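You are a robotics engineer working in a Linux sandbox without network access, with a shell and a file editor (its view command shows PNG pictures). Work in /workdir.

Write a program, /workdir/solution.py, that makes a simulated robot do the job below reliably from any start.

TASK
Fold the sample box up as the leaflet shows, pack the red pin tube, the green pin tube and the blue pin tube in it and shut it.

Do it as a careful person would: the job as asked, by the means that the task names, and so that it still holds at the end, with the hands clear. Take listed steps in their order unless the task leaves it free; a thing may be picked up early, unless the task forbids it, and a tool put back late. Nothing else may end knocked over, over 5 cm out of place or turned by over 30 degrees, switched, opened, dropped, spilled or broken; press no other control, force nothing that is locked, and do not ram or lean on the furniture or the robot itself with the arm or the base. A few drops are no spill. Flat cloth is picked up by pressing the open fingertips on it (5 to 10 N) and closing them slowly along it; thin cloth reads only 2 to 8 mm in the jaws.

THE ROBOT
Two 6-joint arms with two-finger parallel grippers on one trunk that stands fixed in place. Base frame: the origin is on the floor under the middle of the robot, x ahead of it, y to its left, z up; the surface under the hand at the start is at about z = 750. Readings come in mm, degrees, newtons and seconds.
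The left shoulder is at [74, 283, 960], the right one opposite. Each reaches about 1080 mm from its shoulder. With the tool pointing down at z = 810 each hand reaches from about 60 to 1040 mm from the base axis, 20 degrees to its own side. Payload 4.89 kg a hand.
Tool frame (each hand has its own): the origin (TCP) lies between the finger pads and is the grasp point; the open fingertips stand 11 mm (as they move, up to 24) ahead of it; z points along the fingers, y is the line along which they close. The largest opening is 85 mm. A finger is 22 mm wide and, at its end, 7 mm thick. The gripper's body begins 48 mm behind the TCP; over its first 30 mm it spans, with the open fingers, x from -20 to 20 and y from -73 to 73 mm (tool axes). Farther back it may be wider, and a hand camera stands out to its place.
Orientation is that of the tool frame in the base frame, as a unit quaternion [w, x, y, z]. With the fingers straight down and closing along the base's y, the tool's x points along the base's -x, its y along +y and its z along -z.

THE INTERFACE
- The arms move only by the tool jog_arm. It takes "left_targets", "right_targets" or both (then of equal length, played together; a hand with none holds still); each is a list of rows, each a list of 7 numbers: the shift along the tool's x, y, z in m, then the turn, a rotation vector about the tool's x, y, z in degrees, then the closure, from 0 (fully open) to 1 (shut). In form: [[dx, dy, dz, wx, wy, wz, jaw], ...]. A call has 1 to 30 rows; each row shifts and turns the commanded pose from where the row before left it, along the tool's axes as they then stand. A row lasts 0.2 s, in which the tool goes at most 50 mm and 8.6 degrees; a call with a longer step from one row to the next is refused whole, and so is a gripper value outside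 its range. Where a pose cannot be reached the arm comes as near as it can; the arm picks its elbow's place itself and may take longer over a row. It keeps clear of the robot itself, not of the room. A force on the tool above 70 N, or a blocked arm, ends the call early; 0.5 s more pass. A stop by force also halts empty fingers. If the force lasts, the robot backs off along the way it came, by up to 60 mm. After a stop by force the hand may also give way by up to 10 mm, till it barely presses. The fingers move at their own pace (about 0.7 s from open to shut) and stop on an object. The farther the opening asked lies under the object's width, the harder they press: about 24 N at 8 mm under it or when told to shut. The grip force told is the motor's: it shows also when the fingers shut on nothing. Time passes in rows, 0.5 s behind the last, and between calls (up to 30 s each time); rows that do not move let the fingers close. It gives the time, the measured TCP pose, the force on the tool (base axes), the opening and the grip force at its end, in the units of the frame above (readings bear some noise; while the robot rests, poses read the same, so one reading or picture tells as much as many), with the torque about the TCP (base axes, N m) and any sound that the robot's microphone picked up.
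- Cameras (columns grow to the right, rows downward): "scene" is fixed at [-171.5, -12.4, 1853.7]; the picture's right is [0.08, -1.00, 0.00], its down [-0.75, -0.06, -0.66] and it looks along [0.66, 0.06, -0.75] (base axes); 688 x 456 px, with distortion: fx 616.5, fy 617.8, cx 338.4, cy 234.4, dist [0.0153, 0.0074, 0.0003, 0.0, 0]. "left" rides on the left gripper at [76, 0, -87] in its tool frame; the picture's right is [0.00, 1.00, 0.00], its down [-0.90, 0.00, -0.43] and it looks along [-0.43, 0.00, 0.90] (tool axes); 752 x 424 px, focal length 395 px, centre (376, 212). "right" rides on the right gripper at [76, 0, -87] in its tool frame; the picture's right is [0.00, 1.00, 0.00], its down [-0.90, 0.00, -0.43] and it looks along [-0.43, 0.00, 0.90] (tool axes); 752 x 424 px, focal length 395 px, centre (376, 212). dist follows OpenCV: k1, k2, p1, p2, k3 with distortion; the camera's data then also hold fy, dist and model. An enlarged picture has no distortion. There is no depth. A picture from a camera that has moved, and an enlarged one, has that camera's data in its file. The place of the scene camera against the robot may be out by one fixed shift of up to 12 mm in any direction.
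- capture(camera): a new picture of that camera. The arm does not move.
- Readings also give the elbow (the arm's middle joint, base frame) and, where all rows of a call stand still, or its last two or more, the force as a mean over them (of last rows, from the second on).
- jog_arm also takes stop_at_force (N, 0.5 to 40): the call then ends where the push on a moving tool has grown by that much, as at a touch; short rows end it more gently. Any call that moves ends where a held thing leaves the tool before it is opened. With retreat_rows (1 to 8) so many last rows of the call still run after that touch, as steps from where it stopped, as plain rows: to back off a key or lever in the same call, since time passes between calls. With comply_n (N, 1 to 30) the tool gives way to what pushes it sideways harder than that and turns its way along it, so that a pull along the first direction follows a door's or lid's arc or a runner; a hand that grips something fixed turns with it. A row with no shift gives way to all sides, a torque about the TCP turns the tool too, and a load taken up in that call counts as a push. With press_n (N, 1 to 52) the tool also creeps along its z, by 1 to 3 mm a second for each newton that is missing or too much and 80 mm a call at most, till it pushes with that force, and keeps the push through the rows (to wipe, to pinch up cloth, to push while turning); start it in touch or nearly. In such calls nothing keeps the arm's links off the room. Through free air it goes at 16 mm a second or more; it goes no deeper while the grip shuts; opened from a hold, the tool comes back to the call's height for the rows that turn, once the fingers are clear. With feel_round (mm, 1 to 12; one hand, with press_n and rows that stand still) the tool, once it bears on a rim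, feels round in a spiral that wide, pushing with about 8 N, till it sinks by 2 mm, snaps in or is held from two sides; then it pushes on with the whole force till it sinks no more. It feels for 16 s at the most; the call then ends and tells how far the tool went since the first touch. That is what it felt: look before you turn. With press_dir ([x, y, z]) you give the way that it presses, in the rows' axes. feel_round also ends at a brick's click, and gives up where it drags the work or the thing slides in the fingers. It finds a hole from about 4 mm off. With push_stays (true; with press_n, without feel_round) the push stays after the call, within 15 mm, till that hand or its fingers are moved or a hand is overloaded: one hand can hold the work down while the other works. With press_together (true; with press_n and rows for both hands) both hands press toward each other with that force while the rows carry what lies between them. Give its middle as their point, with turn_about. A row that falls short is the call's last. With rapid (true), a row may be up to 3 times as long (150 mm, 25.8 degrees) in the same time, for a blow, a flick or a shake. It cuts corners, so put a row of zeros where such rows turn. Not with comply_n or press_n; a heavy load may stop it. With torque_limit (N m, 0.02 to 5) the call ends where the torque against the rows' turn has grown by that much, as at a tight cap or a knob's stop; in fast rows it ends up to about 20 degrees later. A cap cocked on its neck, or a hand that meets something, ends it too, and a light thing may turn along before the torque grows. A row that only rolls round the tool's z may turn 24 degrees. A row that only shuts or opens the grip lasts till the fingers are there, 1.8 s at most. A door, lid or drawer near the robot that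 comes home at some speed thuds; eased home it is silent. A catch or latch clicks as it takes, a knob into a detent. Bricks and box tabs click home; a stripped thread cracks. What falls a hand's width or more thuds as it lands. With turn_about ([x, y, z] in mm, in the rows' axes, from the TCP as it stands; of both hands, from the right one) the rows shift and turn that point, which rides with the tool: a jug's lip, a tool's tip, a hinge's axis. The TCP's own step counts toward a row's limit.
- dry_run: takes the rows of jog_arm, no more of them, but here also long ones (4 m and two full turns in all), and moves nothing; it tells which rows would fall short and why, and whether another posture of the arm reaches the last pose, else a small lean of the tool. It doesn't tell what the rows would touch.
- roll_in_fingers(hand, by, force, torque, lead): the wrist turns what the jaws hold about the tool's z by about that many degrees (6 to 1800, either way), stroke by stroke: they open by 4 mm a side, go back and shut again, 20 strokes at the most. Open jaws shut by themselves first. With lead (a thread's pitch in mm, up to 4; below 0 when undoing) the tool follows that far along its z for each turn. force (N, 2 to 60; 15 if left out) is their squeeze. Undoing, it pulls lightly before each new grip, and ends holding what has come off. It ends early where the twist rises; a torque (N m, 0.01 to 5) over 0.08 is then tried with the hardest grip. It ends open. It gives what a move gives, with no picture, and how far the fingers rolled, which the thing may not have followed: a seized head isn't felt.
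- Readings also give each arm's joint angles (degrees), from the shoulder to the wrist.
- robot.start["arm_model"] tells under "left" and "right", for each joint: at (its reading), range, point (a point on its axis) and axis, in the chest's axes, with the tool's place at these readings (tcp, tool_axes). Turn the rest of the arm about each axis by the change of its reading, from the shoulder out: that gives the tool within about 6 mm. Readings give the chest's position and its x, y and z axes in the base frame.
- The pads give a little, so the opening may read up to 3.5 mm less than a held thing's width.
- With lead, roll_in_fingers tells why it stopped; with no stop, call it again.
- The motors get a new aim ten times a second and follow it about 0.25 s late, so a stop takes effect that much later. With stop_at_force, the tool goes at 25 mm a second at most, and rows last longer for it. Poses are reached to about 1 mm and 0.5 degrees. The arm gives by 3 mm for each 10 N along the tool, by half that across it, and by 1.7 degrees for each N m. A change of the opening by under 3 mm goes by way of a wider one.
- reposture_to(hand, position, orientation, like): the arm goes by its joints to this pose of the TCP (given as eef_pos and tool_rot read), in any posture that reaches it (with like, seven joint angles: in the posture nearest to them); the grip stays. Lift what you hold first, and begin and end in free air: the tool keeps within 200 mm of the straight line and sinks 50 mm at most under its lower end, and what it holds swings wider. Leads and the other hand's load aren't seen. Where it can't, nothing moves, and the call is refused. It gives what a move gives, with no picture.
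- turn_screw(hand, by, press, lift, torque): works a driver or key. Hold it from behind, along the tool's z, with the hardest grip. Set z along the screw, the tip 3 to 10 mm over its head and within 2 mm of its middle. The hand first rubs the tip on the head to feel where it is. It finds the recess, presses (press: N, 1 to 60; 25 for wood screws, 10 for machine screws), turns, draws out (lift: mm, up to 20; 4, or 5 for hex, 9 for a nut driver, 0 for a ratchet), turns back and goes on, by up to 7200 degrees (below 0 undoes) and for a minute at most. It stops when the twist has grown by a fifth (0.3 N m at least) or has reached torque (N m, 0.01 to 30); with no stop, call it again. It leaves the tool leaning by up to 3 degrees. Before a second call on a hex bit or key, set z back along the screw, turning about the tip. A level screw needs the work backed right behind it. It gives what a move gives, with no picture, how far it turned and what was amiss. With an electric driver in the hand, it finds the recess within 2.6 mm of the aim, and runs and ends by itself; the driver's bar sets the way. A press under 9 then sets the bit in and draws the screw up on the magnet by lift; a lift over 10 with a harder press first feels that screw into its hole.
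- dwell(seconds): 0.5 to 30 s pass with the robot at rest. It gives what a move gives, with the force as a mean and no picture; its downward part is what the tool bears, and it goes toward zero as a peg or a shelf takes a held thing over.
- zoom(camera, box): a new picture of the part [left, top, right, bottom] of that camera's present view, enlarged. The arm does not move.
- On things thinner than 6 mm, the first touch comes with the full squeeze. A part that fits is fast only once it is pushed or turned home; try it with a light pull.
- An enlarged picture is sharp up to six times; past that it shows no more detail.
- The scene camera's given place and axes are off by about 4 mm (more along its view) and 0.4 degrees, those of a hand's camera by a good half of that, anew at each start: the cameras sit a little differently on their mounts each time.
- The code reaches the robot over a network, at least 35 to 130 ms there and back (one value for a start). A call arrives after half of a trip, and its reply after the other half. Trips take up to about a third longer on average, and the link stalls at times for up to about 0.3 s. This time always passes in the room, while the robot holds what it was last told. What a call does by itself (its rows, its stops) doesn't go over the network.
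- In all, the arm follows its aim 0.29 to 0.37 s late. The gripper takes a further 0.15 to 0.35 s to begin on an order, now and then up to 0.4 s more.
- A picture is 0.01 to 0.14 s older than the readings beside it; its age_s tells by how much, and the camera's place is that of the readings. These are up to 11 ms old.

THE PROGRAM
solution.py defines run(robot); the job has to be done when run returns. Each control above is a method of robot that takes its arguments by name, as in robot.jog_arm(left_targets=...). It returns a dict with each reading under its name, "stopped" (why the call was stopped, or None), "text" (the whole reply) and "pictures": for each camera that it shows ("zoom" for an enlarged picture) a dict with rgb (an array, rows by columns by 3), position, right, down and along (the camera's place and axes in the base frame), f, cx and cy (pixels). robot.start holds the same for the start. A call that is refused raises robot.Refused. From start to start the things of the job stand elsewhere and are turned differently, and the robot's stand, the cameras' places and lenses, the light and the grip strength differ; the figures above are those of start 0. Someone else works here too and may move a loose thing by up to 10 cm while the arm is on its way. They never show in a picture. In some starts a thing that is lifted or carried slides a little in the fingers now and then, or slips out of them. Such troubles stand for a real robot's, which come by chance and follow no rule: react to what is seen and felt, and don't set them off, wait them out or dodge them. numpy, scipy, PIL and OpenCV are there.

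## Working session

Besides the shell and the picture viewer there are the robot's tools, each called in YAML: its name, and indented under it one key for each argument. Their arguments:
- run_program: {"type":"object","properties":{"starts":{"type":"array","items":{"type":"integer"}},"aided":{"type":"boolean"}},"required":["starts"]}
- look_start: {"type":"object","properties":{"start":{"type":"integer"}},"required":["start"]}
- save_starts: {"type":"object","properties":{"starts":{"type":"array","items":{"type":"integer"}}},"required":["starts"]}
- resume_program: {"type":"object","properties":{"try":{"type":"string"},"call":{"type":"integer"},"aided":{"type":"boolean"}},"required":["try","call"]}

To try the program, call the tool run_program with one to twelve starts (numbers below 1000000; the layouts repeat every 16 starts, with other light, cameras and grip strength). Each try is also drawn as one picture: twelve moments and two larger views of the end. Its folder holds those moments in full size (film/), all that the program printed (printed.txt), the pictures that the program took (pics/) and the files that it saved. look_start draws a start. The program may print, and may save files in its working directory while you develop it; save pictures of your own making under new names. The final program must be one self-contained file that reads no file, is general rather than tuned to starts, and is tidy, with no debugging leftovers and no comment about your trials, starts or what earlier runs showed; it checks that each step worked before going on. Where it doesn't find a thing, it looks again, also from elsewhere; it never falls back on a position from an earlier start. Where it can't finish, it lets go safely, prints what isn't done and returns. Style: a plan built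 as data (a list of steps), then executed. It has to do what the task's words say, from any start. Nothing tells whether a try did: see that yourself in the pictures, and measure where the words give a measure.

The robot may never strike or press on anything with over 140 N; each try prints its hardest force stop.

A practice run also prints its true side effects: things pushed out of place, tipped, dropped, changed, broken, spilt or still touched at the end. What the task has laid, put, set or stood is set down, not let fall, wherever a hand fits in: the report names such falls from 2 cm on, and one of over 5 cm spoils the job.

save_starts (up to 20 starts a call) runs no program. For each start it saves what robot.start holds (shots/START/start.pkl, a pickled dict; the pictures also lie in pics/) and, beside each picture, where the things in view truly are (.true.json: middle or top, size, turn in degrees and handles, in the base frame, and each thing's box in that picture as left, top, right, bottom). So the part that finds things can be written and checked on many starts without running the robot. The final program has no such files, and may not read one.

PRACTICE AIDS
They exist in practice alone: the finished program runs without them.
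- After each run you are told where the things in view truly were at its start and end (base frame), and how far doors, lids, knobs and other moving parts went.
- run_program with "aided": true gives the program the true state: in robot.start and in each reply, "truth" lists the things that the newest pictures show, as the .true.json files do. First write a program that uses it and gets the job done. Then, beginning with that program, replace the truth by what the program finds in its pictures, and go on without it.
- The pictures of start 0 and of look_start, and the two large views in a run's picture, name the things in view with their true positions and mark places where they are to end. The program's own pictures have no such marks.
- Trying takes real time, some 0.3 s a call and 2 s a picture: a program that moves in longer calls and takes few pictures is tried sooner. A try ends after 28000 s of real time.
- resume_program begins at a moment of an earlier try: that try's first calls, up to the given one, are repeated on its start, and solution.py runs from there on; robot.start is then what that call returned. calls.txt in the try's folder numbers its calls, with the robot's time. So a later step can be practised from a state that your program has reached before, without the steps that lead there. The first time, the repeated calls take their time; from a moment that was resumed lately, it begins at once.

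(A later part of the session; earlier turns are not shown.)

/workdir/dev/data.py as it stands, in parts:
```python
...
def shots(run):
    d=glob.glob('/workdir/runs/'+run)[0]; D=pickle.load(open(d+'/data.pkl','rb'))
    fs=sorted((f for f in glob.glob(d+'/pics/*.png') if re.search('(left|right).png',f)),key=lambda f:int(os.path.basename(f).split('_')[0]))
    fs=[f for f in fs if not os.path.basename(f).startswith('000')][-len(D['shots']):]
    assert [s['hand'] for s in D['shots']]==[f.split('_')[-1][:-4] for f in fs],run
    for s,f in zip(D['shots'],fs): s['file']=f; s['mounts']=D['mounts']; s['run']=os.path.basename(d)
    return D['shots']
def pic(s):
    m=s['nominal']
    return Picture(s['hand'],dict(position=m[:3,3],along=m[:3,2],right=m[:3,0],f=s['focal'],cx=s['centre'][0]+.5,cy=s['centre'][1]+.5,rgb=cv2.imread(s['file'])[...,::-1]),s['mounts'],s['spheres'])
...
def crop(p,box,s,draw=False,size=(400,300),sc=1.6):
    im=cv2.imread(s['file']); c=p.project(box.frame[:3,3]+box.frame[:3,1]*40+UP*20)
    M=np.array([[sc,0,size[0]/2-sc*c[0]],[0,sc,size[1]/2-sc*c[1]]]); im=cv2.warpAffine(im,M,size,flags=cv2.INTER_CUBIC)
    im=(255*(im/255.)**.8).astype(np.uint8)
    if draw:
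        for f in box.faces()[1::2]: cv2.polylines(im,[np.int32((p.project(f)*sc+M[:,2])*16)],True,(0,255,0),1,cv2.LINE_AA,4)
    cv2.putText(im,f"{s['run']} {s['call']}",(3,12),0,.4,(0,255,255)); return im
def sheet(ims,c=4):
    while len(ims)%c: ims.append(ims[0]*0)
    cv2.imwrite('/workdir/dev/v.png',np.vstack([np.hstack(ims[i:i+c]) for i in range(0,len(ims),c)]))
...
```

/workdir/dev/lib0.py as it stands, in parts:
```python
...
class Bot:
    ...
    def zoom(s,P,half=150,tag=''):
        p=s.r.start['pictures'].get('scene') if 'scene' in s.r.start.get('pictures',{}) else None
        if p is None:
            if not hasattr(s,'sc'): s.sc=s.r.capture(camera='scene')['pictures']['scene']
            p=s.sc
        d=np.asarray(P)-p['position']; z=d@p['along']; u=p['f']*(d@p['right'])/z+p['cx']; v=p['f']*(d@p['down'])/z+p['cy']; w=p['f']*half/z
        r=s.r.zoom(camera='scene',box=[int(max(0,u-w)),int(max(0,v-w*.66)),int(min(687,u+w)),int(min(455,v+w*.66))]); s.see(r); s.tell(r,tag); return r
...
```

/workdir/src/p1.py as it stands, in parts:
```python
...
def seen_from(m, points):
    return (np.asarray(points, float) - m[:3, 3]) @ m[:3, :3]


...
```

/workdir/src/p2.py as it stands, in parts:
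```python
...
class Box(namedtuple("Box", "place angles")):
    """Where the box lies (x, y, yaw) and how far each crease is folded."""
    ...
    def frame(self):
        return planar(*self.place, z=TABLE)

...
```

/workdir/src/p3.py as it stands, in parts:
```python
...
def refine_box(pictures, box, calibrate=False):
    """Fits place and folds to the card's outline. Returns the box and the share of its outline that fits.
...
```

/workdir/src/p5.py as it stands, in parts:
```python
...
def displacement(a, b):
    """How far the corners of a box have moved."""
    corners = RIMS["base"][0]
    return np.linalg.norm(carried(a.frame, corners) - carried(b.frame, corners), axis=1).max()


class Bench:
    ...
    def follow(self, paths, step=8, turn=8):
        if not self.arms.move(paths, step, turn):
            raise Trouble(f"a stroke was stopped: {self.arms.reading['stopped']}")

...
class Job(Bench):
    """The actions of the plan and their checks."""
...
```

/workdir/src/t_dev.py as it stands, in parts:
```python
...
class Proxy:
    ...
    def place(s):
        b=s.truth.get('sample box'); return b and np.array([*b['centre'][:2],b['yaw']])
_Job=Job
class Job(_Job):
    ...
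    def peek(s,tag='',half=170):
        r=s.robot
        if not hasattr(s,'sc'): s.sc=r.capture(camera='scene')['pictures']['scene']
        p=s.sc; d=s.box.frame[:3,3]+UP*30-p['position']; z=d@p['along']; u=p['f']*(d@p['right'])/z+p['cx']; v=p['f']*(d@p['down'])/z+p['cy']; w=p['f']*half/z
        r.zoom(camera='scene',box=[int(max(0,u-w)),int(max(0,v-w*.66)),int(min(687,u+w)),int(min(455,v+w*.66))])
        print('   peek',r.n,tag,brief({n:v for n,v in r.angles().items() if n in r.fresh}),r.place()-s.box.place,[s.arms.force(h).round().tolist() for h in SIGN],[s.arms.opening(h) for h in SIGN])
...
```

View /workdir/dev/v.png

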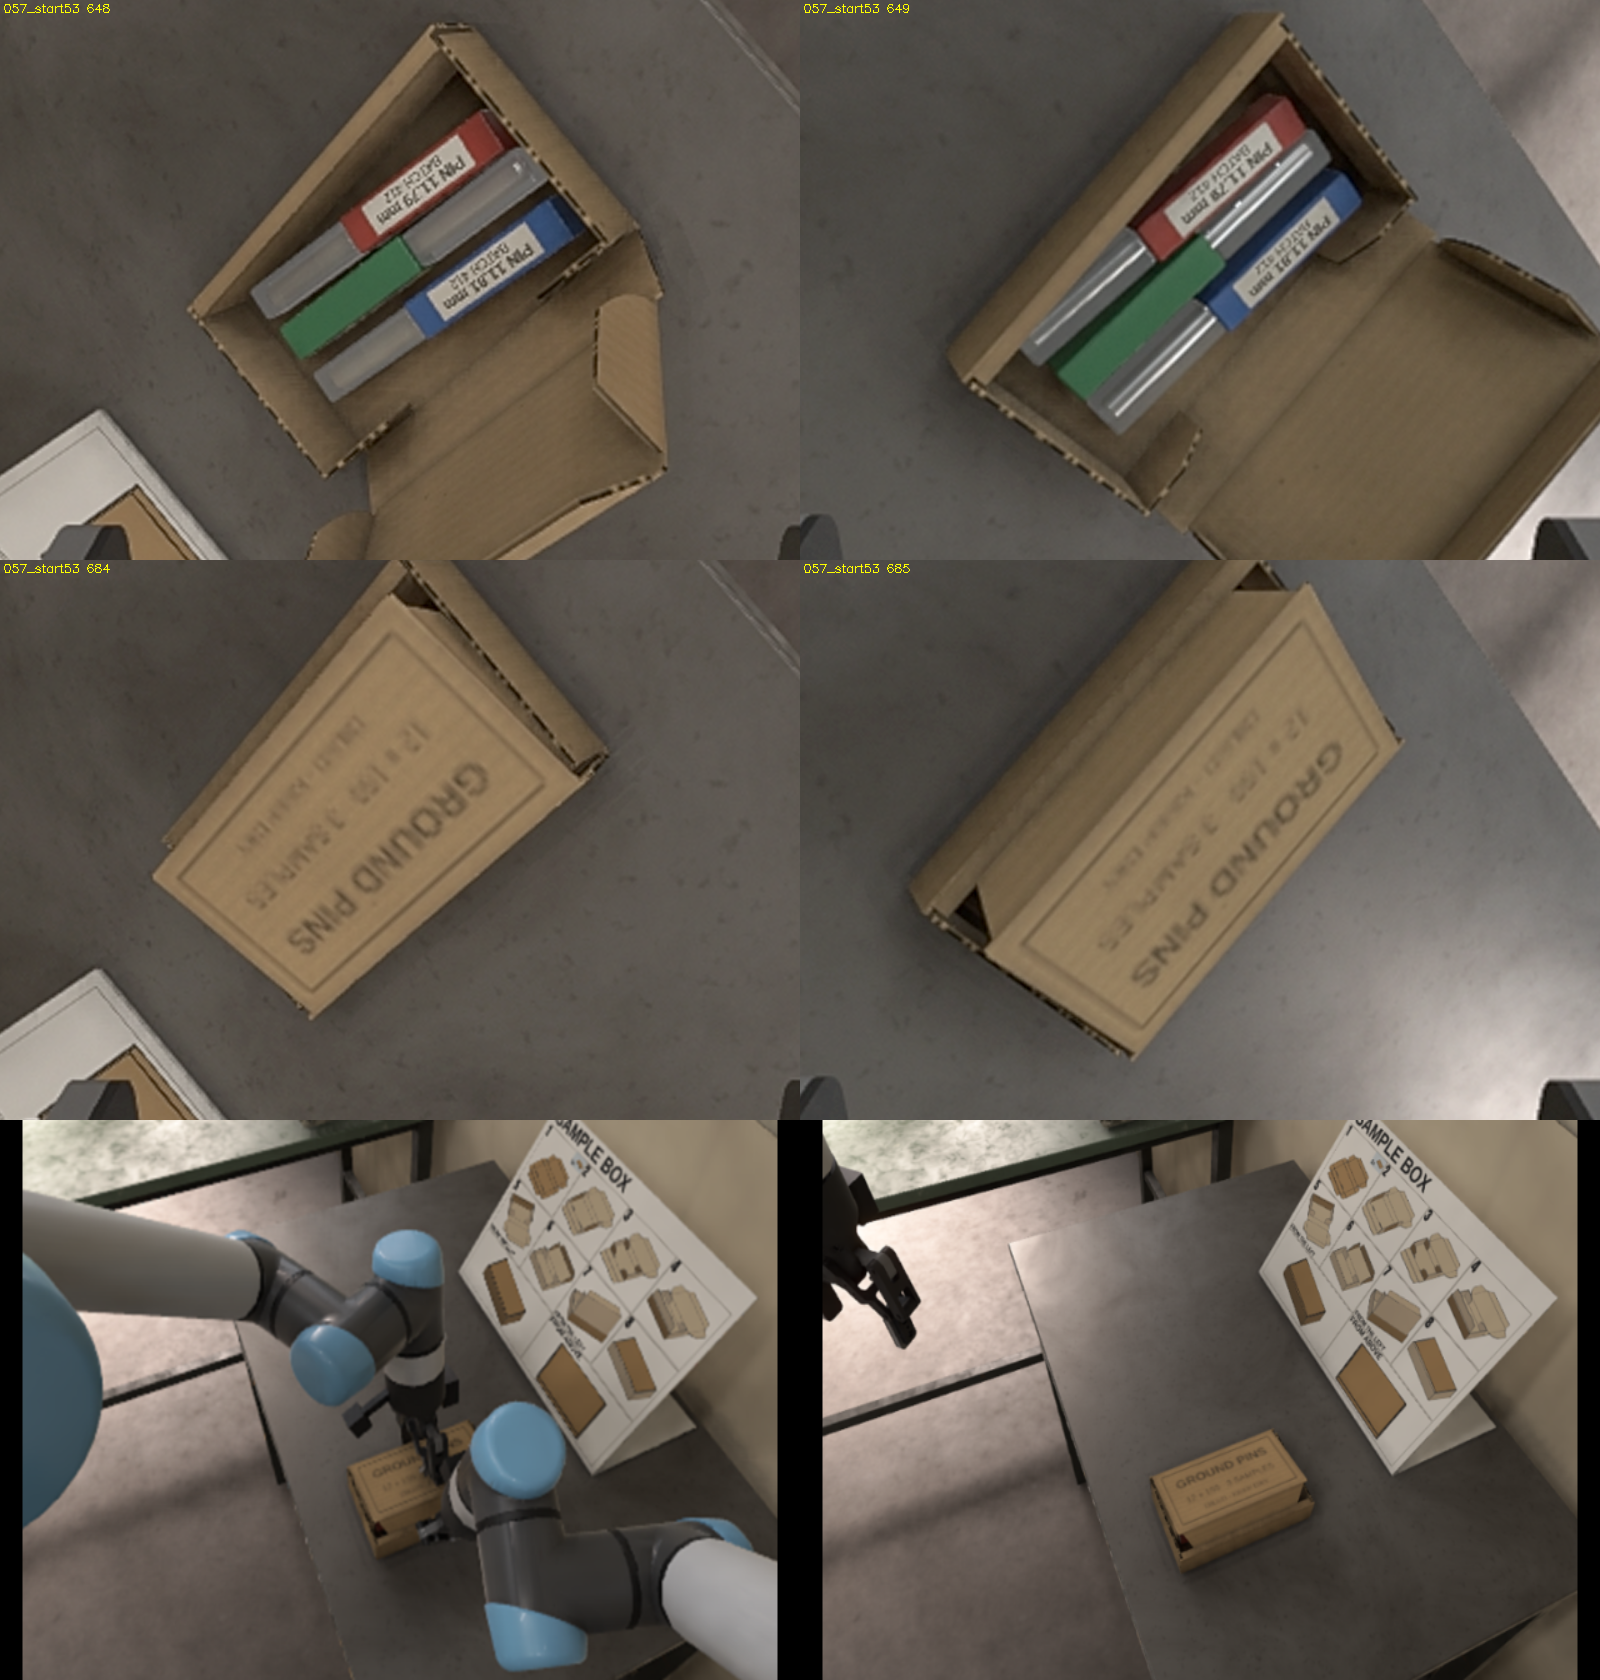

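```bash
cd /workdir/dev; for s in 48 50 51 52 53 54 57 58 60 61 62 63; do echo "$s $(sed -n '/## .* raise the lid/,$p' ../runs/057_start$s/log.txt | grep -E 'cast|look' | sed -E 's/ ?[RL](S|FE|BE|W)-?[0-9]+//g; s/cpu.*//; s/look [0-9]+ t[0-9]+ True//; s/ +/ /g' | head -5| tr '\n' '|')"; done; cat mk; ./mk peek=shut "resume=057_start53:shut"
```

```text
48  cast 36 left [ 0. -53. 44.] lean -80 40| [592.2 55.3 -49.9] FW92 WT73 IW102 BW46 L19 F60 | cast 42 left [ 0. -53. 44.] lean -120 40| [590.8 53.6 -49.9] FW92 WT73 IW102 BW87 L96 F87 |
50  cast 36 left [ 0. -53. 44.] lean -80 40| [699.1 -29.8 -1.5] FW92 WT99 IW78 F54 | cast 36 left [ 0. -53. 44.] lean -80 40| [700.2 -30.1 -1.3] FW92 WT99 IW78 BW32 L39 F48 | cast 42 left [ -0. -53. 44.] lean -120 40|
51  cast 36 left [ 0. -53. 44.] lean -80 40| [545. 114.3 -49.6] FW90 WT102 IW74 BW36 L36 F40 | cast 42 left [ -0. -53. 44.] lean -120 40| [540.5 109.9 -49.8] FW90 WT102 IW74 BW87 L95 F87 |
52  cast 36 left [ -0. -53. 44.] lean -100 40| [607.2 -53.1 -45.8] FW93 WT78 IW98 BW45 L27 F37 | cast 42 left [ 0. -53. 44.] lean -120 40| [604.2 -56.1 -45.8] FW93 WT78 IW98 BW87 L94 F87 |
53  cast 36 left [ 0. -53. 44.] lean -100 40| [575.8 57.6 -45.6] FW92 WT80 IW96 BW46 L19 F52 | cast 42 left [ 0. -53. 44.] lean -120 40| [562.4 44.1 -45.5] FW92 WT80 IW96 BW87 L78 F87 | [561.7 43.8 -45.5] FW92 WT80 IW96 BW87 L78 F87 |
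54  cast 36 left [ 0. -53. 44.] lean -100 40| [610.3 -31.4 -45.3] FW92 WT100 IW76 BW48 L17 F58 | cast 42 left [ -0. -53. 44.] lean -120 40| [608.1 -33.8 -45.1] FW92 WT100 IW76 BW87 L95 F87 |
57  cast 36 left [ 0. -53. 44.] lean -80 40| [589.8 8.5 -48.9] FW93 WT76 IW98 BW38 L37 F30 | cast 42 left [ -0. -53. 44.] lean -120 40| [587.4 6. -48.9] FW93 WT76 IW98 BW87 L96 F87 |
58  cast 36 left [ 0. -53. 44.] lean -100 40| [600.4 54. -43.2] FW92 WT99 IW78 BW44 L21 F56 | cast 42 left [ -0. -53. 44.] lean -120 40| [600. 53.9 -42.9] FW92 WT99 IW78 BW87 L96 F87 |
60  cast 36 left [ 0. -53. 44.] lean -100 40| [ 633. -105.6 -44.4] FW92 WT100 IW76 BW50 L13 F56 | cast 42 left [ -0. -53. 44.] lean -120 40| [ 632.6 -107.5 -44.2] FW92 WT100 IW76 BW87 L96 F87 |
61  cast 36 left [ 0. -53. 44.] lean -100 40| [585.7 60.1 -46.3] FW92 WT100 IW76 BW42 L28 F43 | cast 42 left [ 0. -53. 44.] lean -120 40| [583.7 58.1 -46.1] FW92 WT100 IW76 BW87 L94 F87 |
62  cast 36 left [ -0. -53. 44.] lean -80 40| [681. -23.9 1.7] FW92 WT99 IW78 BW40 L30 F48 | cast 42 left [ -0. -53. 44.] lean -120 40| [680.8 -26.6 1.6] FW92 WT99 IW78 BW87 L96 F87 |
63  cast 36 left [ -0. -53. 44.] lean -80 40| [584.2 62.2 314.4] FW92 WT78 IW98 BW42 L31 F34 | cast 42 left [ -0. -53. 44.] lean -120 40| [581.6 59.6 314.6] FW92 WT78 IW98 BW87 L95 F87 |
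#!/usr/bin/env python3
"""mk [true] [stop=NAME] [resume=RUN:STEP_PREFIX] [extra=file] | final"""
import sys,pickle,glob
A=dict((a.split('=',1)+[True])[:2] for a in sys.argv[1:])
s=''.join(open(f'/workdir/src/p{i}.py').read().rstrip('\n')+'\n\n\n' for i in range(1,6)).rstrip('\n')+'\n'
if 'final' not in A:
    R=None
    if 'resume' in A:
        run,step=A['resume'].split(':'); d=glob.glob(f'/workdir/runs/{run}')[0]
        R=next(x for x in pickle.load(open(d+'/data.pkl','rb'))['states'] if x['step'].startswith(step)); R['step']=A.get('as',R['step']); print(d.split('/')[-1],'call',R['call'],R['step'])
    s+=f"\nTRUE_FOLDS={'true' in A}\nPEEK={A.get('peek')!r}\nSTOP={A.get('stop')!r}\nRESUME={R!r}\n"+open('/workdir/src/t_dev.py').read()
    if 'extra' in A: s+=open('/workdir/dev/'+A['extra']).read()
compile(s,'solution.py','exec'); open('/workdir/solution.py','w').write(s)
057_start53 call 649 shut the lid with its wings and flap inside
```

resume_program:
  try: "057_start53"
  call: 649
  aided: true

```text
start 53: the program ran to its end; ended at 1498 s after 120 calls; force stops 0; side effects: none; picture: runs/058_start53/film.png
truly, at the start (base frame, mm): sample box middle [696.0, 151.0, 751.0], turned -46.0 degrees; red pin tube middle [465.0, 55.0, 760.0], turned -128.0 degrees; sample box inside top [698.0, 152.0, 753.0], turned -46.0 degrees; green pin tube middle [546.0, -125.0, 760.0], turned 149.0 degrees; blue pin tube middle [572.0, -50.0, 760.0], turned -54.0 degrees; sample box left lid wing middle [731.0, 330.0, 751.0], turned to 0.0 degrees (shut 90.0, open 0.0); sample box left back ear middle [671.0, 286.0, 751.0], turned to 0.0 degrees (shut 90.0, open 0.0); sample box lid middle [802.0, 252.0, 751.0], turned to -0.0 degrees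 (shut 90.0, open 0.0); sample box lid flap middle [850.0, 297.0, 751.0], turned to 0.0 degrees (shut 90.0, open 0.0); sample box left side middle [616.0, 234.0, 751.0], turned to 0.0 degrees (shut 90.0, open 0.0); sample box back wall middle [751.0, 203.0, 751.0], turned to -0.0 degrees (shut 90.0, open 0.0); sample box right front ear middle [721.0, 14.0, 751.0], turned to 0.0 degrees (shut 90.0, open 0.0); sample box left front ear middle [561.0, 181.0, 751.0], turned to 0.0 degrees (shut 90.0, open 0.0); leaflet middle [906.0, -77.0, 883.0], turned -134.0 degrees; sample box right lid wing middle [877.0, 177.0, 751.0], turned to 0.0 degrees (shut 90.0, open 0.0); sample box inner wall middle [610.0, 68.0, 751.0], turned to 0.0 degrees (shut 90.0, open 0.0)
truly, at the end (base frame, mm): sample box middle [573.0, 56.0, 751.0], turned -46.0 degrees; red pin tube middle [552.0, 40.0, 763.0], turned -54.0 degrees; sample box left lid wing middle [513.0, 124.0, 783.0], turned to 94.5 degrees (shut 90.0, open 0.0); sample box left side middle [507.0, 125.0, 771.0], turned to 91.8 degrees (shut 90.0, open 0.0)
truly, parts that move: sample box left lid wing turns from 90 (shut) to 0 (open) degrees: 0 at the start, 0 to 170.1 on the way, 94.5 at the end; sample box left back ear turns from 90 (shut) to 0 (open) degrees: 0 at the start, -20.1 to 167.7 on the way, 89.3 at the end; sample box lid turns from 90 (shut) to 0 (open) degrees: -0 at the start, -0.3 to 87 on the way, 86.7 at the end; sample box lid flap turns from 90 (shut) to 0 (open) degrees: 0 at the start, 0 to 104 on the way, 89.6 at the end; sample box left side turns from 90 (shut) to 0 (open) degrees: 0 at the start, 0 to 142.9 on the way, 91.8 at the end; sample box back wall turns from 90 (shut) to 0 (open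) degrees: -0 at the start, -0.1 to 90.8 on the way, 85.8 at the end; sample box right front ear turns from 90 (shut) to 0 (open) degrees: 0 at the start, -8.5 to 152.3 on the way, 89.8 at the end; sample box left front ear turns from 90 (shut) to 0 (open) degrees: 0 at the start, -20.1 to 153.4 on the way, 89.5 at the end
```

```bash
cd /workdir/dev; ./l '058*' | sed -E 's/ ?[RL](S|FE)-?[0-9]+//g; s/\.0//g' | cut -c1-190; cat > v6.py <<'E'
import cv2,glob,sys,os,numpy as np
fs=sorted(glob.glob('/workdir/runs/'+sys.argv[1]+'/pics/*zoom.png'),key=lambda f:int(os.path.basename(f).split('_')[0]))
a,b=(int(x) for x in sys.argv[2:4]); ims=[cv2.putText(cv2.resize(cv2.imread(f),(480,320)),os.path.basename(f),(3,14),0,.5,(0,255,255)) for f in fs[a:b]]
while len(ims)%4: ims.append(ims[0]*0)
cv2.imwrite('v.png',np.vstack([np.hstack(ims[i:i+4]) for i in range(0,len(ims),4)]))
E
python3 v6.py '058*' 2 14
```

```text
## 650 shut the lid with its wings and flap inside
 cast 42 left [0 -53 44] lean -120 40
 peek 658 FW90 WT84 IW95 BW46 L21 RBE92 RW94 LBE91 LW95 [-1.8 0.4 -0.4] [[0, 0, 0], [-1, -1, 16]] [84.4, 0.2]
 peek 664 2/6 FW90 WT84 IW95 BW51 L21 F46 RW94 LBE91 LW95 [-0.8 0.4 -0.4] [[-1, 1, -0], [-1, 1, 16]] [76.4, 0.2]
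 peek 666 4/6 FW90 WT84 IW95 BW77 L29 F46 RBE92 RW94 LBE91 LW95 [-0.8 0.4 -0.4] [[-0, 1, 1], [-1, 0, 16]] [76.4, 0.2]
 peek 668 6/6 FW90 WT84 IW95 BW91 L35 F46 RBE92 RW94 LBE91 LW95 [-0.8 0.4 -0.4] [[1, 0, 0], [-2, 1, 17]] [76.4, 0.2]
 peek 672 2/4 FW89 WT84 IW95 BW91 L55 F46 RBE92 RW94 LBE91 LW95 [-0.8 0.4 -0.4] [[1, -1, 2], [-0, -0, 0]] [76.8, 0.2]
 peek 674 4/4 FW89 WT84 IW95 BW91 L67 F46 RBE92 RW94 LBE91 LW95 [-1.8 0.4 -0.4] [[1, 1, 1], [0, 0, 0]] [76.8, 0.2]
 peek 679 2/7 FW89 WT84 IW95 BW89 L70 F50 RBE92 RW94 LBE91 LW95 [-1.8 -0.6 -0.4] [[1, 0, -0], [-2, -1, 2]] [76.8, 0.2]
 peek 681 4/7 FW89 WT84 IW95 BW85 L75 F72 RBE92 RW94 LBE91 LW95 [-1.8 -0.6 -0.4] [[2, 4, 0], [-2, -4, 3]] [76.9, 0.2]
 peek 683 6/7 FW89 WT84 IW95 BW84 L76 F97 RBE89 RW94 LBE90 LW95 [-1.8 -0.6 -0.4] [[5, 5, 1], [-5, -4, 2]] [76.9, 0.2]
 peek 685 8/7 FW89 WT84 IW95 BW84 L76 F97 RBE89 RW94 LBE90 LW95 [-1.8 -0.6 -0.4] [[4, 4, 0], [-5, -5, 1]] [76.9, 0.2]
 peek 687 2/4 FW89 WT84 IW95 BW86 L82 F104 RBE89 RW94 LBE90 LW95 [-0.8 -0.6 -0.4] [[4, 5, 2], [-5, -3, 1]] [76.9, 0.2]
 peek 689 4/4 FW89 WT84 IW95 BW86 L86 F90 RBE89 RW94 LBE89 LW95 [-1.8 -0.6 -0.4] [[4, 5, 8], [-2, -1, -1]] [77.6, 0.2]
 peek 691 FW89 WT84 IW95 BW88 L85 F92 RBE89 RW94 LBE89 LW95 [-1.8 -0.6 -0.4] [[1, 3, 9], [-1, 0, -0]] [77.6, 0.2]
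 peek 693 FW89 WT84 IW95 BW86 L87 F90 RBE89 RW94 LBE89 LW95 [-1.8 -0.6 -0.4] [[-0, 3, 20], [0, -0, 0]] [81.4, 0.2]
 peek 696 FW89 WT84 IW95 BW86 L87 F90 RBE89 RW94 LBE89 LW95 [-1.8 -1.6 -0.4] [[-0, -0, 0], [-0, -0, -0]] [84.2, 0.2]
 look 709 t1362 [574.5 55.3 -45.9] FW92 WT80 IW96 BW87 L86 F87 RBE94 RW94 LBE120 LW96 cpu1.1 err [0.5 -0.7 0.1] WT84(-4)(-6) LBE89(+31)
 ! 715 stopped in row 14 (left hand): the force on the tool changed by as much as was asked; the commanded pose now l [[-1, 0.7, 2.7], [-0.2, 0, 0.4]]
 look 727 t1404 [574.5 55.5 -45.9] FW92 WT80 IW96 BW87 L87 F87 RBE94 RW94 LBE120 LW96 cpu1.3 err [1.5 -0.5 0.1] WT84(-4) LBE89(+31)
 ! 733 stopped in row 15 (left hand): the force on the tool changed by as much as was asked; the commanded pose now l [[-0.6, 0.5, 2.1], [0.1, 0.2, -0.1]]
 look 743 t1444 [574.6 55.5 -45.9] FW92 WT80 IW96 BW87 L86 F87 RBE94 RW94 LBE120 LW96 err [1.6 -0.5 0.1] WT84(-4) LBE89(+31)
 ! 749 stopped in row 14 (left hand): the force on the tool changed by as much as was asked; the commanded pose now l [[-0.7, 0.2, 2], [0.6, -0.2, -0.4]]
 look 761 t1486 [574.6 55.4 -45.9] FW92 WT80 IW96 BW87 L87 F87 RBE94 RW94 LBE120 LW96 cpu1.1 err [1.6 -0.6 0.1] WT84(-4) LBE89(+31)
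```

View /workdir/dev/v.png

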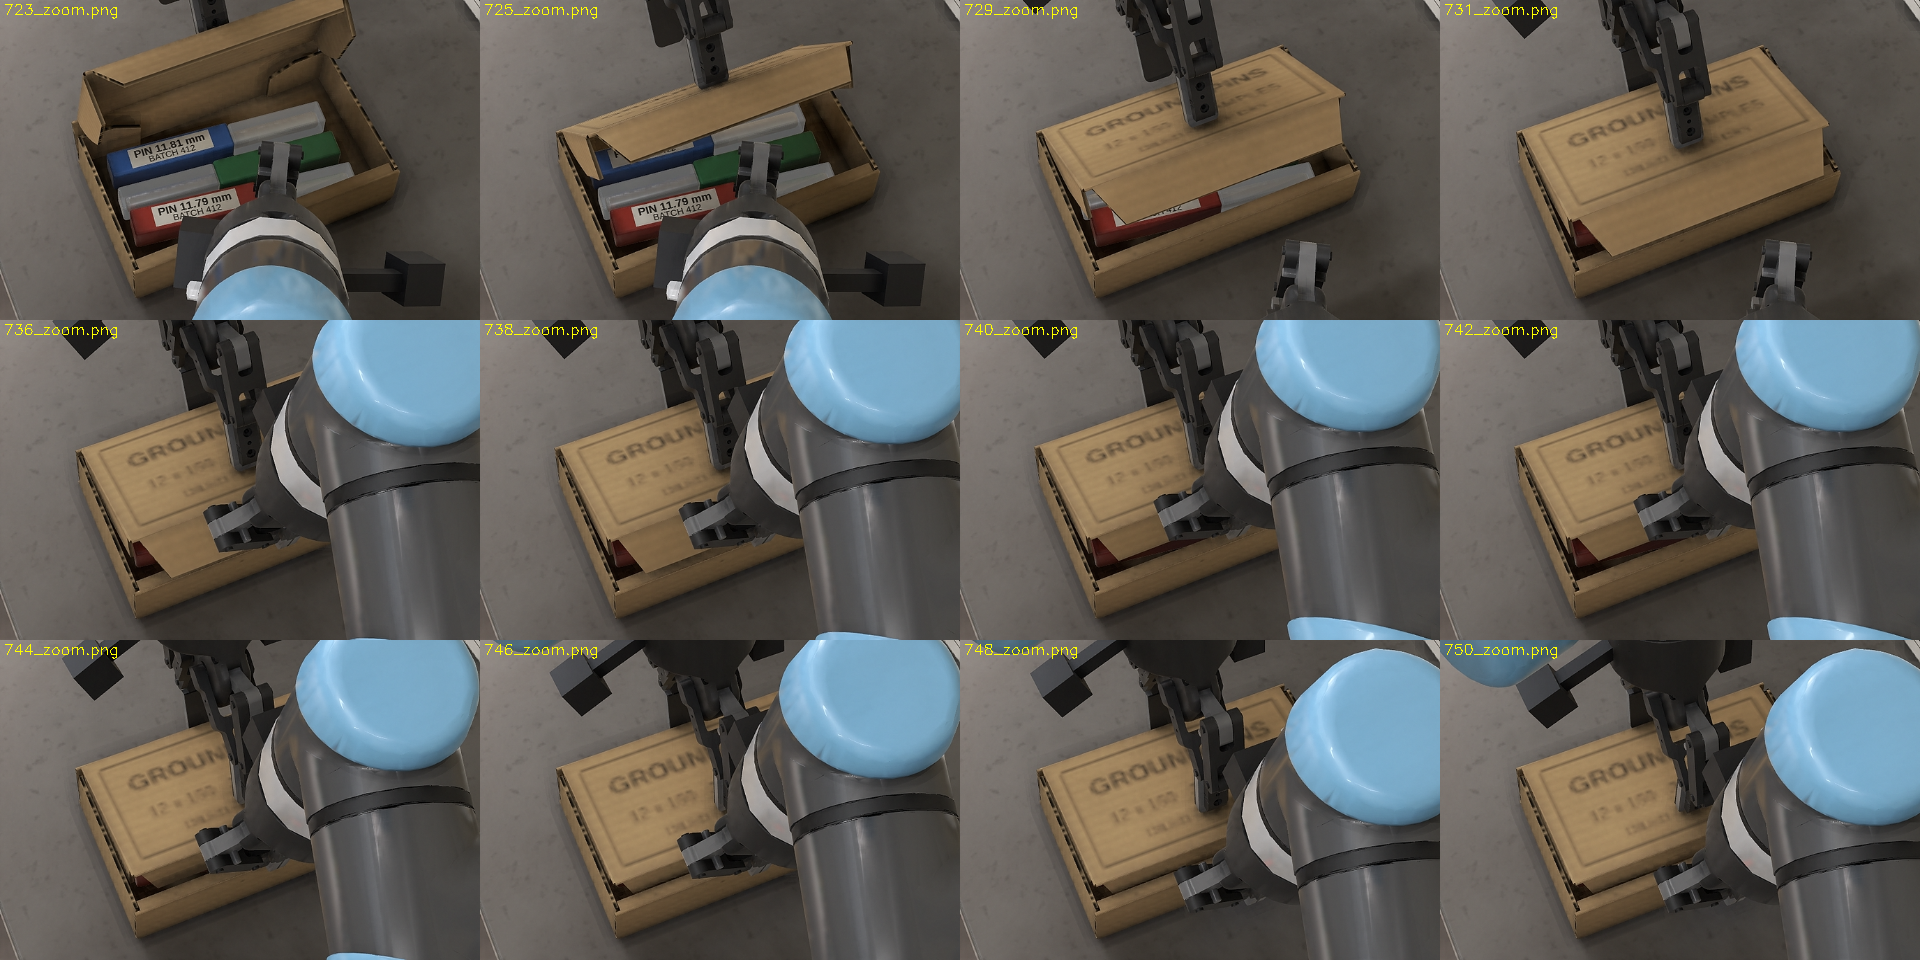

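```bash
cd /workdir/dev; cat > x2.py <<'E'

def _follow(s,paths,step=8,turn=8):
    _Job.follow(s,paths,step,turn); s.peek()
Job.follow=_follow
_tl=Job.tuck_lid
def _t(s): _tl(s); s.peek(); raise SystemExit
Job.tuck_lid=_t
E
./mk "resume=057_start53:shut" extra=x2.py
```

```text
057_start53 call 649 shut the lid with its wings and flap inside
```

resume_program:
  try: "057_start53"
  call: 649
  aided: true

```text
start 53: the program ran to its end; ended at 1347 s after 39 calls; force stops 0; side effects: none; picture: runs/059_start53/film.png
truly, at the start (base frame, mm): sample box middle [696.0, 151.0, 751.0], turned -46.0 degrees; red pin tube middle [465.0, 55.0, 760.0], turned -128.0 degrees; sample box inside top [698.0, 152.0, 753.0], turned -46.0 degrees; green pin tube middle [546.0, -125.0, 760.0], turned 149.0 degrees; blue pin tube middle [572.0, -50.0, 760.0], turned -54.0 degrees; sample box left lid wing middle [731.0, 330.0, 751.0], turned to 0.0 degrees (shut 90.0, open 0.0); sample box left back ear middle [671.0, 286.0, 751.0], turned to 0.0 degrees (shut 90.0, open 0.0); sample box lid middle [802.0, 252.0, 751.0], turned to -0.0 degrees (shut 90.0, open 0.0); sample box lid flap middle [850.0, 297.0, 751.0], turned to 0.0 degrees (shut 90.0, open 0.0); sample box left side middle [616.0, 234.0, 751.0], turned to 0.0 degrees (shut 90.0, open 0.0); sample box back wall middle [751.0, 203.0, 751.0], turned to -0.0 degrees (shut 90.0, open 0.0); sample box right front ear middle [721.0, 14.0, 751.0], turned to 0.0 degrees (shut 90.0, open 0.0); sample box left front ear middle [561.0, 181.0, 751.0], turned to 0.0 degrees (shut 90.0, open 0.0); leaflet middle [906.0, -77.0, 883.0], turned -134.0 degrees; sample box right lid wing middle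 [877.0, 177.0, 751.0], turned to 0.0 degrees (shut 90.0, open 0.0); sample box inner wall middle [610.0, 68.0, 751.0], turned to 0.0 degrees (shut 90.0, open 0.0)
truly, at the end (base frame, mm): sample box middle [574.0, 56.0, 751.0], turned -46.0 degrees; red pin tube middle [554.0, 41.0, 763.0], turned -54.0 degrees; sample box inside top [575.0, 58.0, 753.0], turned -46.0 degrees; green pin tube middle [570.0, 58.0, 763.0], turned 128.0 degrees; blue pin tube middle [591.0, 75.0, 763.0], turned -52.0 degrees; sample box left lid wing middle [513.0, 124.0, 783.0], turned to 94.8 degrees (shut 90.0, open 0.0); sample box left side middle [507.0, 125.0, 771.0], turned to 91.9 degrees (shut 90.0, open 0.0); sample box left back ear middle [560.0, 147.0, 770.0], turned to 89.4 degrees (shut 90.0, open 0.0)
truly, parts that move: sample box left lid wing turns from 90 (shut) to 0 (open) degrees: 0 at the start, 0 to 94.8 on the way, 94.8 at the end; sample box left back ear turns from 90 (shut) to 0 (open) degrees: 0 at the start, 0 to 91.3 on the way, 89.4 at the end; sample box lid turns from 90 (shut) to 0 (open) degrees: -0 at the start, -0 to 86.8 on the way, 86.7 at the end; sample box lid flap turns from 90 (shut) to 0 (open) degrees: 0 at the start, 0 to 98.1 on the way, 89.6 at the end; sample box left side turns from 90 (shut) to 0 (open) degrees: 0 at the start, 0 to 92 on the way, 91.9 at the end; sample box back wall turns from 90 (shut) to 0 (open) degrees: -0 at the start, -0 to 90.7 on the way, 85.9 at the end; sample box right front ear turns from 90 (shut) to 0 (open) degrees: 0 at the start, 0 to 0 on the way, 0 at the end; sample box left front ear turns from 90 (shut) to 0 (open) degrees: 0 at the start, 0 to 89.5 on the way, 89.5 at the end
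```

```bash
cd /workdir/dev; ./l '059*' | sed -E 's/ ?[RL](S|FE)-?[0-9]+//g; s/\.0//g' | cut -c1-190
```

```text
## 650 shut the lid with its wings and flap inside
 cast 42 left [0 -53 44] lean -120 40
 peek 658 FW89 WT84 IW95 BW46 L21 RBE92 RW94 LBE91 LW95 [-1.8 0.4 -0.4] [[0, 1, 0], [0, -1, 16]] [84.3, 0]
 peek 664 FW89 WT84 IW95 BW91 L34 F46 RBE92 RW94 LBE91 LW95 [-1.8 0.4 -0.4] [[1, 0, 1], [0, -1, 17]] [76.5, 0]
 peek 668 FW89 WT84 IW95 BW91 L67 F46 RBE92 RW94 LBE91 LW95 [-1.8 0.4 -0.4] [[2, 2, 2], [0, -1, -0]] [76.7, 0]
 peek 673 FW89 WT84 IW95 BW85 L75 F98 RBE89 RW94 LBE90 LW95 [-0.8 0.4 0.6] [[6, 5, -2], [-4, -4, 2]] [77.6, 0]
 peek 675 FW89 WT84 IW95 BW86 L86 F90 RBE89 RW94 LBE90 LW95 [-0.8 0.4 -0.4] [[4, 4, 7], [-2, -2, -1]] [78.2, 0]
 peek 677 FW89 WT84 IW95 BW87 L86 F91 RBE89 RW94 LBE90 LW95 [-1.8 -0.6 0.6] [[2, 3, 6], [-1, 0, 0]] [78, 0]
 peek 679 FW89 WT84 IW95 BW87 L86 F91 RBE89 RW94 LBE90 LW95 [-1.8 -0.6 -0.4] [[-1, 5, 19], [1, -0, 1]] [80.6, 0]
 peek 682 FW89 WT84 IW95 BW86 L87 F90 RBE89 RW94 LBE89 LW95 [-1.8 -1.6 -0.4] [[0, 0, 1], [-0, -0, 1]] [84, 0]
 peek 688 LBE89 LW95 [-1.8 -1.6 -0.4] [[0, -0, 0], [-0, 1, 0]] [84, 84.2]
```

```bash
cd /workdir/dev; cat > v5.py <<'E'
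exec(open('data.py').read())
for r in sorted(glob.glob('/workdir/runs/05[789]*')):
    r=os.path.basename(r)
    for s in shots(r):
        if s['step'].startswith('shut') and s['why'].startswith('pin'):
            b=Box(*s['box']); n,sh=refine_box([pic(s)],b); print(r,s['call'],seen_from(b.frame,n.frame[:3,3]),round(n.place[2]-b.place[2],1),round(displacement(n,b),1),round(sh,2))
E
python3 v5.py
```

```text
057_start48 663 [-0.  -0.7  0. ] 0.0 0.8 0.86
057_start50 769 [-0.1 -2.1  0. ] -0.0 2.2 1.0
057_start51 738 [ 0.8 -0.   0. ] -0.1 0.9 0.98
057_start52 720 [ 0.7 -0.9  0. ] -0.1 1.3 0.95
057_start53 654 [ 0.1 -0.7  0. ] 0.0 0.8 0.98
057_start54 733 [-0.1 -0.8  0. ] 0.1 1.0 0.95
057_start57 736 [0.  0.5 0. ] -0.1 0.7 0.98
057_start58 703 [-0.3 -1.4  0. ] 0.1 1.6 1.0
057_start60 744 [ 0.8 -1.2  0. ] -0.1 1.6 0.96
057_start61 704 [ 0.4 -0.8  0. ] -0.0 1.0 0.99
057_start62 697 [-0.5 -1.7  0. ] 0.0 1.7 0.95
057_start63 675 [-0.1 -0.3  0. ] -0.0 0.3 0.99
058_start53 659 [ 0.2 -0.6  0. ] 0.0 0.6 0.99
059_start53 659 [-0.1 -0.8  0. ] 0.0 0.8 0.97
```

```bash
cd /workdir/dev; ls ../runs/059*/film; grep -E "^67[0-9] " ../runs/059*/calls.txt; cat > v5.py <<'E'
import cv2,glob,numpy as np
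fs=['/workdir/runs/057_start53/film/10_1326s.png','/workdir/runs/057_start53/film/11_1492s.png']+sorted(glob.glob('/workdir/runs/059*/film/*'))[5:]
ims=[cv2.putText(cv2.resize(cv2.imread(f)[220:380,250:430],None,fx=3,fy=3,interpolation=cv2.INTER_CUBIC),f[14:],(3,14),0,.5,(0,255,255)) for f in fs]
cv2.imwrite('v.png',np.vstack([np.hstack(ims[i:i+3]) for i in range(0,9,3)]))
E
python3 v5.py
```

```text
00_1278s.png
01_1278s.png
02_1278s.png
03_1292s.png
04_1292s.png
05_1292s.png
06_1292s.png
07_1292s.png
08_1292s.png
09_1347s.png
10_1347s.png
11_1347s.png
670 1311.4 s jog_arm
671 1312.9 s jog_arm
672 1316.8 s jog_arm
673 1316.9 s zoom
674 1319.6 s jog_arm
675 1319.7 s zoom
676 1321.5 s jog_arm
677 1321.6 s zoom
678 1323.8 s jog_arm
679 1323.8 s zoom
```

View /workdir/dev/v.png

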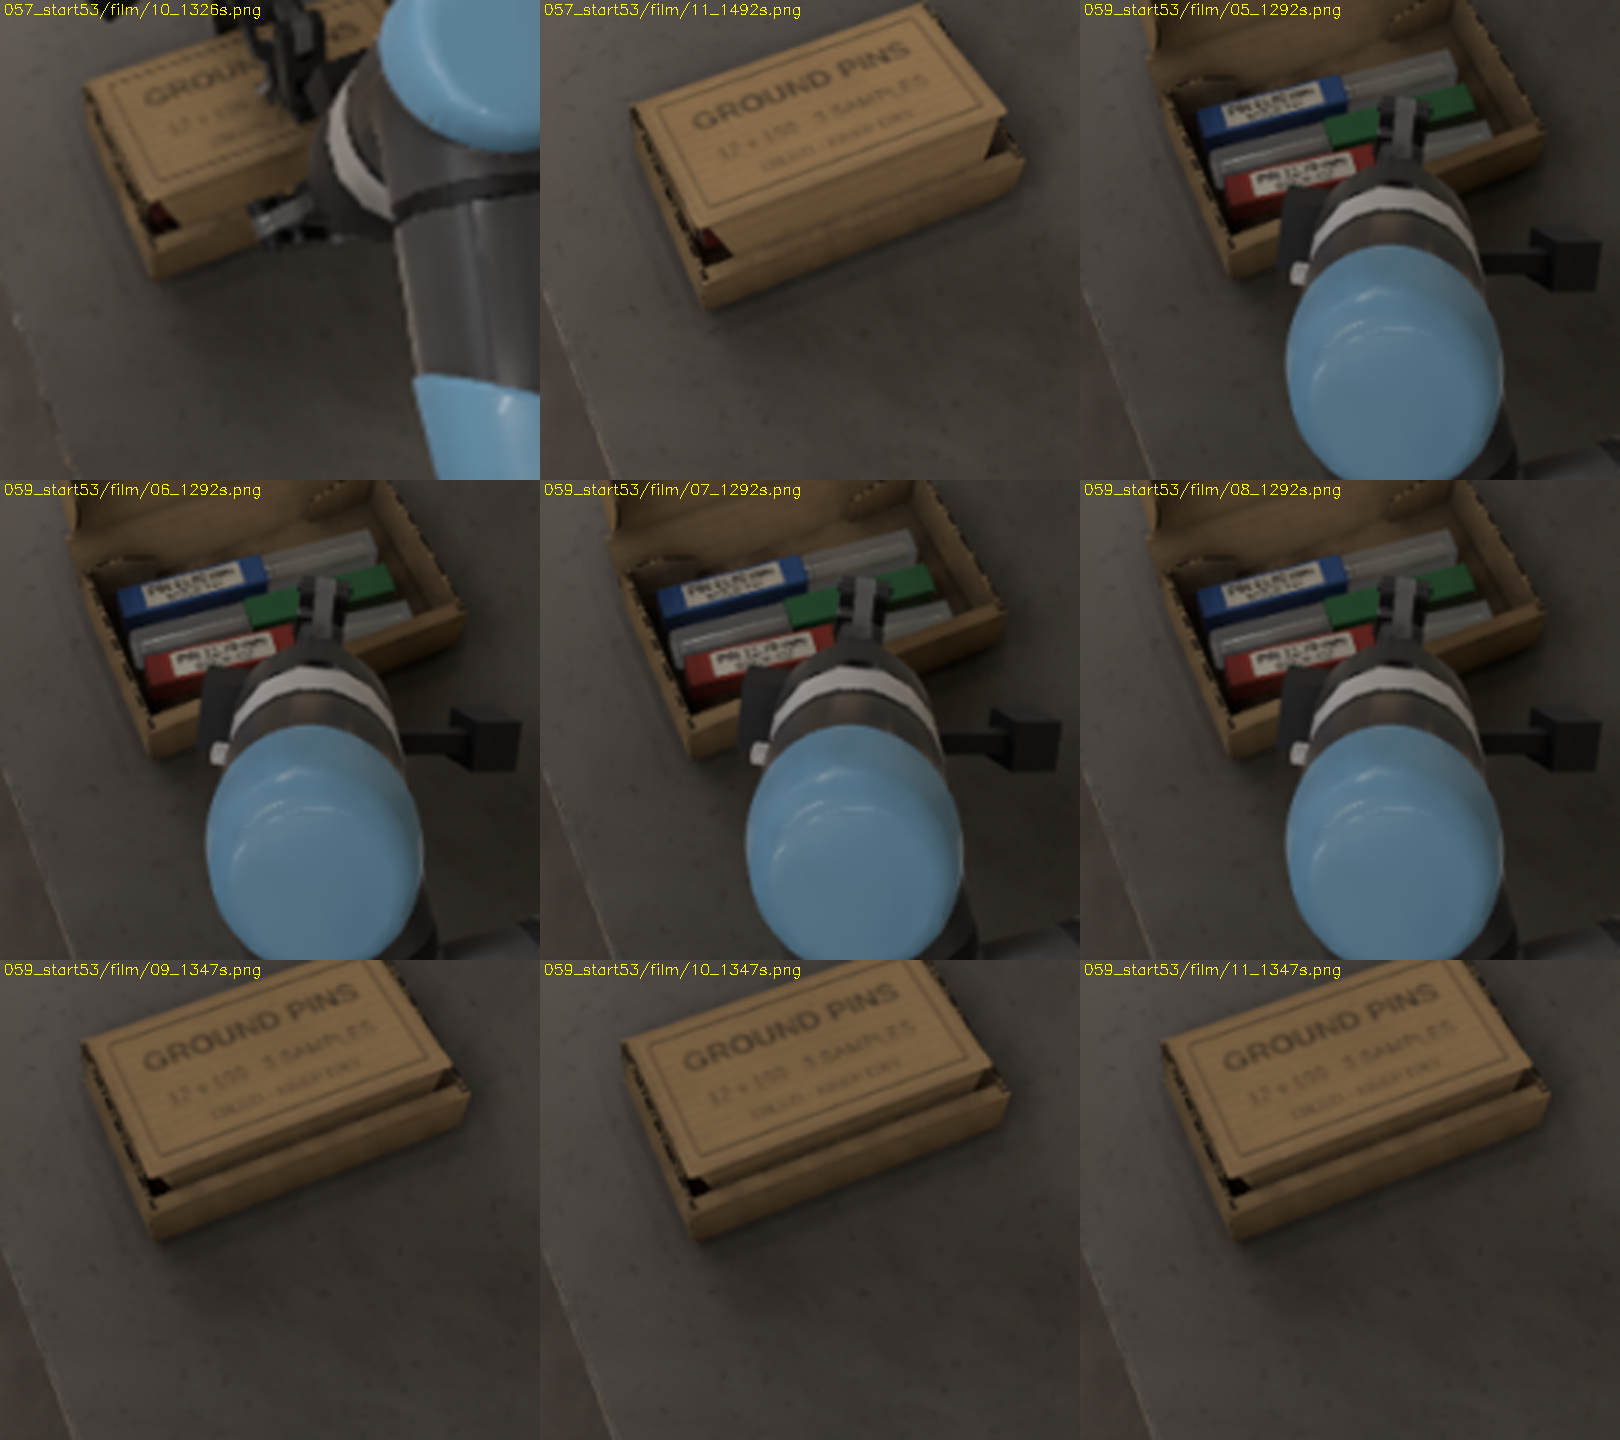

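```bash
cd /workdir/dev; cat ed.py; cat > v5.py <<'E'
exec(open('data.py').read())
ims=[]
for r in sorted(glob.glob('/workdir/runs/057*')):
    r=os.path.basename(r); o=[]
    for s in shots(r):
        if s['why'].startswith('carry'):
            b=Box(*s['box']); p=pic(s); n,sh=refine_box([p],b); o.append((s['hand'][0],round(float(displacement(n,b)),1),round(float(sh),2)))
            if sh<.52 or displacement(n,b)>6: ims.append(crop(p,b,s,True,size=(752,424),sc=.8))
    print(r,o)
sheet(ims[:6],2)
E
python3 v5.py
```

```text
class F:
    def __init__(s,n): s.n=f'/workdir/src/{n}.py'; s.s=open(s.n).read()
    def __enter__(s): return s
    def __exit__(s,*a):
        if a[0] is None: open(s.n,'w').write(s.s)
    def r(s,a,b):
        assert a in s.s,a; s.s=s.s.replace(a,b)
    def b(s,a,b,new): i=s.s.index(a); j=s.s.index(b,i); s.s=s.s[:i]+new+s.s[j:]
057_start48 [('r', 2.1, 0.86), ('r', 1.7, 0.9), ('l', 4.5, 0.94)]
057_start50 [('r', 2.0, 0.68), ('r', 1.6, 0.85), ('r', 1.6, 0.99)]
057_start51 [('r', 4.0, 0.78), ('r', 5.0, 0.87), ('r', 5.1, 0.88), ('l', 1.1, 0.87)]
057_start52 [('r', 4.1, 0.78), ('r', 1.4, 0.98), ('l', 1.6, 1.0)]
057_start53 [('r', 2.9, 0.75), ('l', 2.5, 0.99), ('l', 2.2, 1.0)]
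057_start54 [('r', 2.1, 0.83), ('r', 3.1, 0.87), ('r', 1.5, 0.25), ('r', 2.1, 0.93)]
057_start57 [('r', 3.1, 0.82), ('r', 2.7, 0.9), ('l', 3.7, 1.0), ('l', 2.5, 1.0)]
057_start58 [('r', 2.7, 0.8), ('l', 5.3, 0.65), ('l', 2.7, 0.93)]
057_start60 [('r', 4.3, 0.76), ('l', 1.3, 0.85), ('r', 3.9, 0.86)]
057_start61 [('r', 2.9, 0.8), ('r', 3.6, 0.9), ('l', 2.6, 0.9)]
057_start62 [('r', 1.3, 0.72), ('r', 1.7, 0.82), ('r', 1.3, 1.0)]
057_start63 [('r', 2.9, 0.77), ('r', 2.9, 0.94), ('l', 2.9, 1.0)]
```

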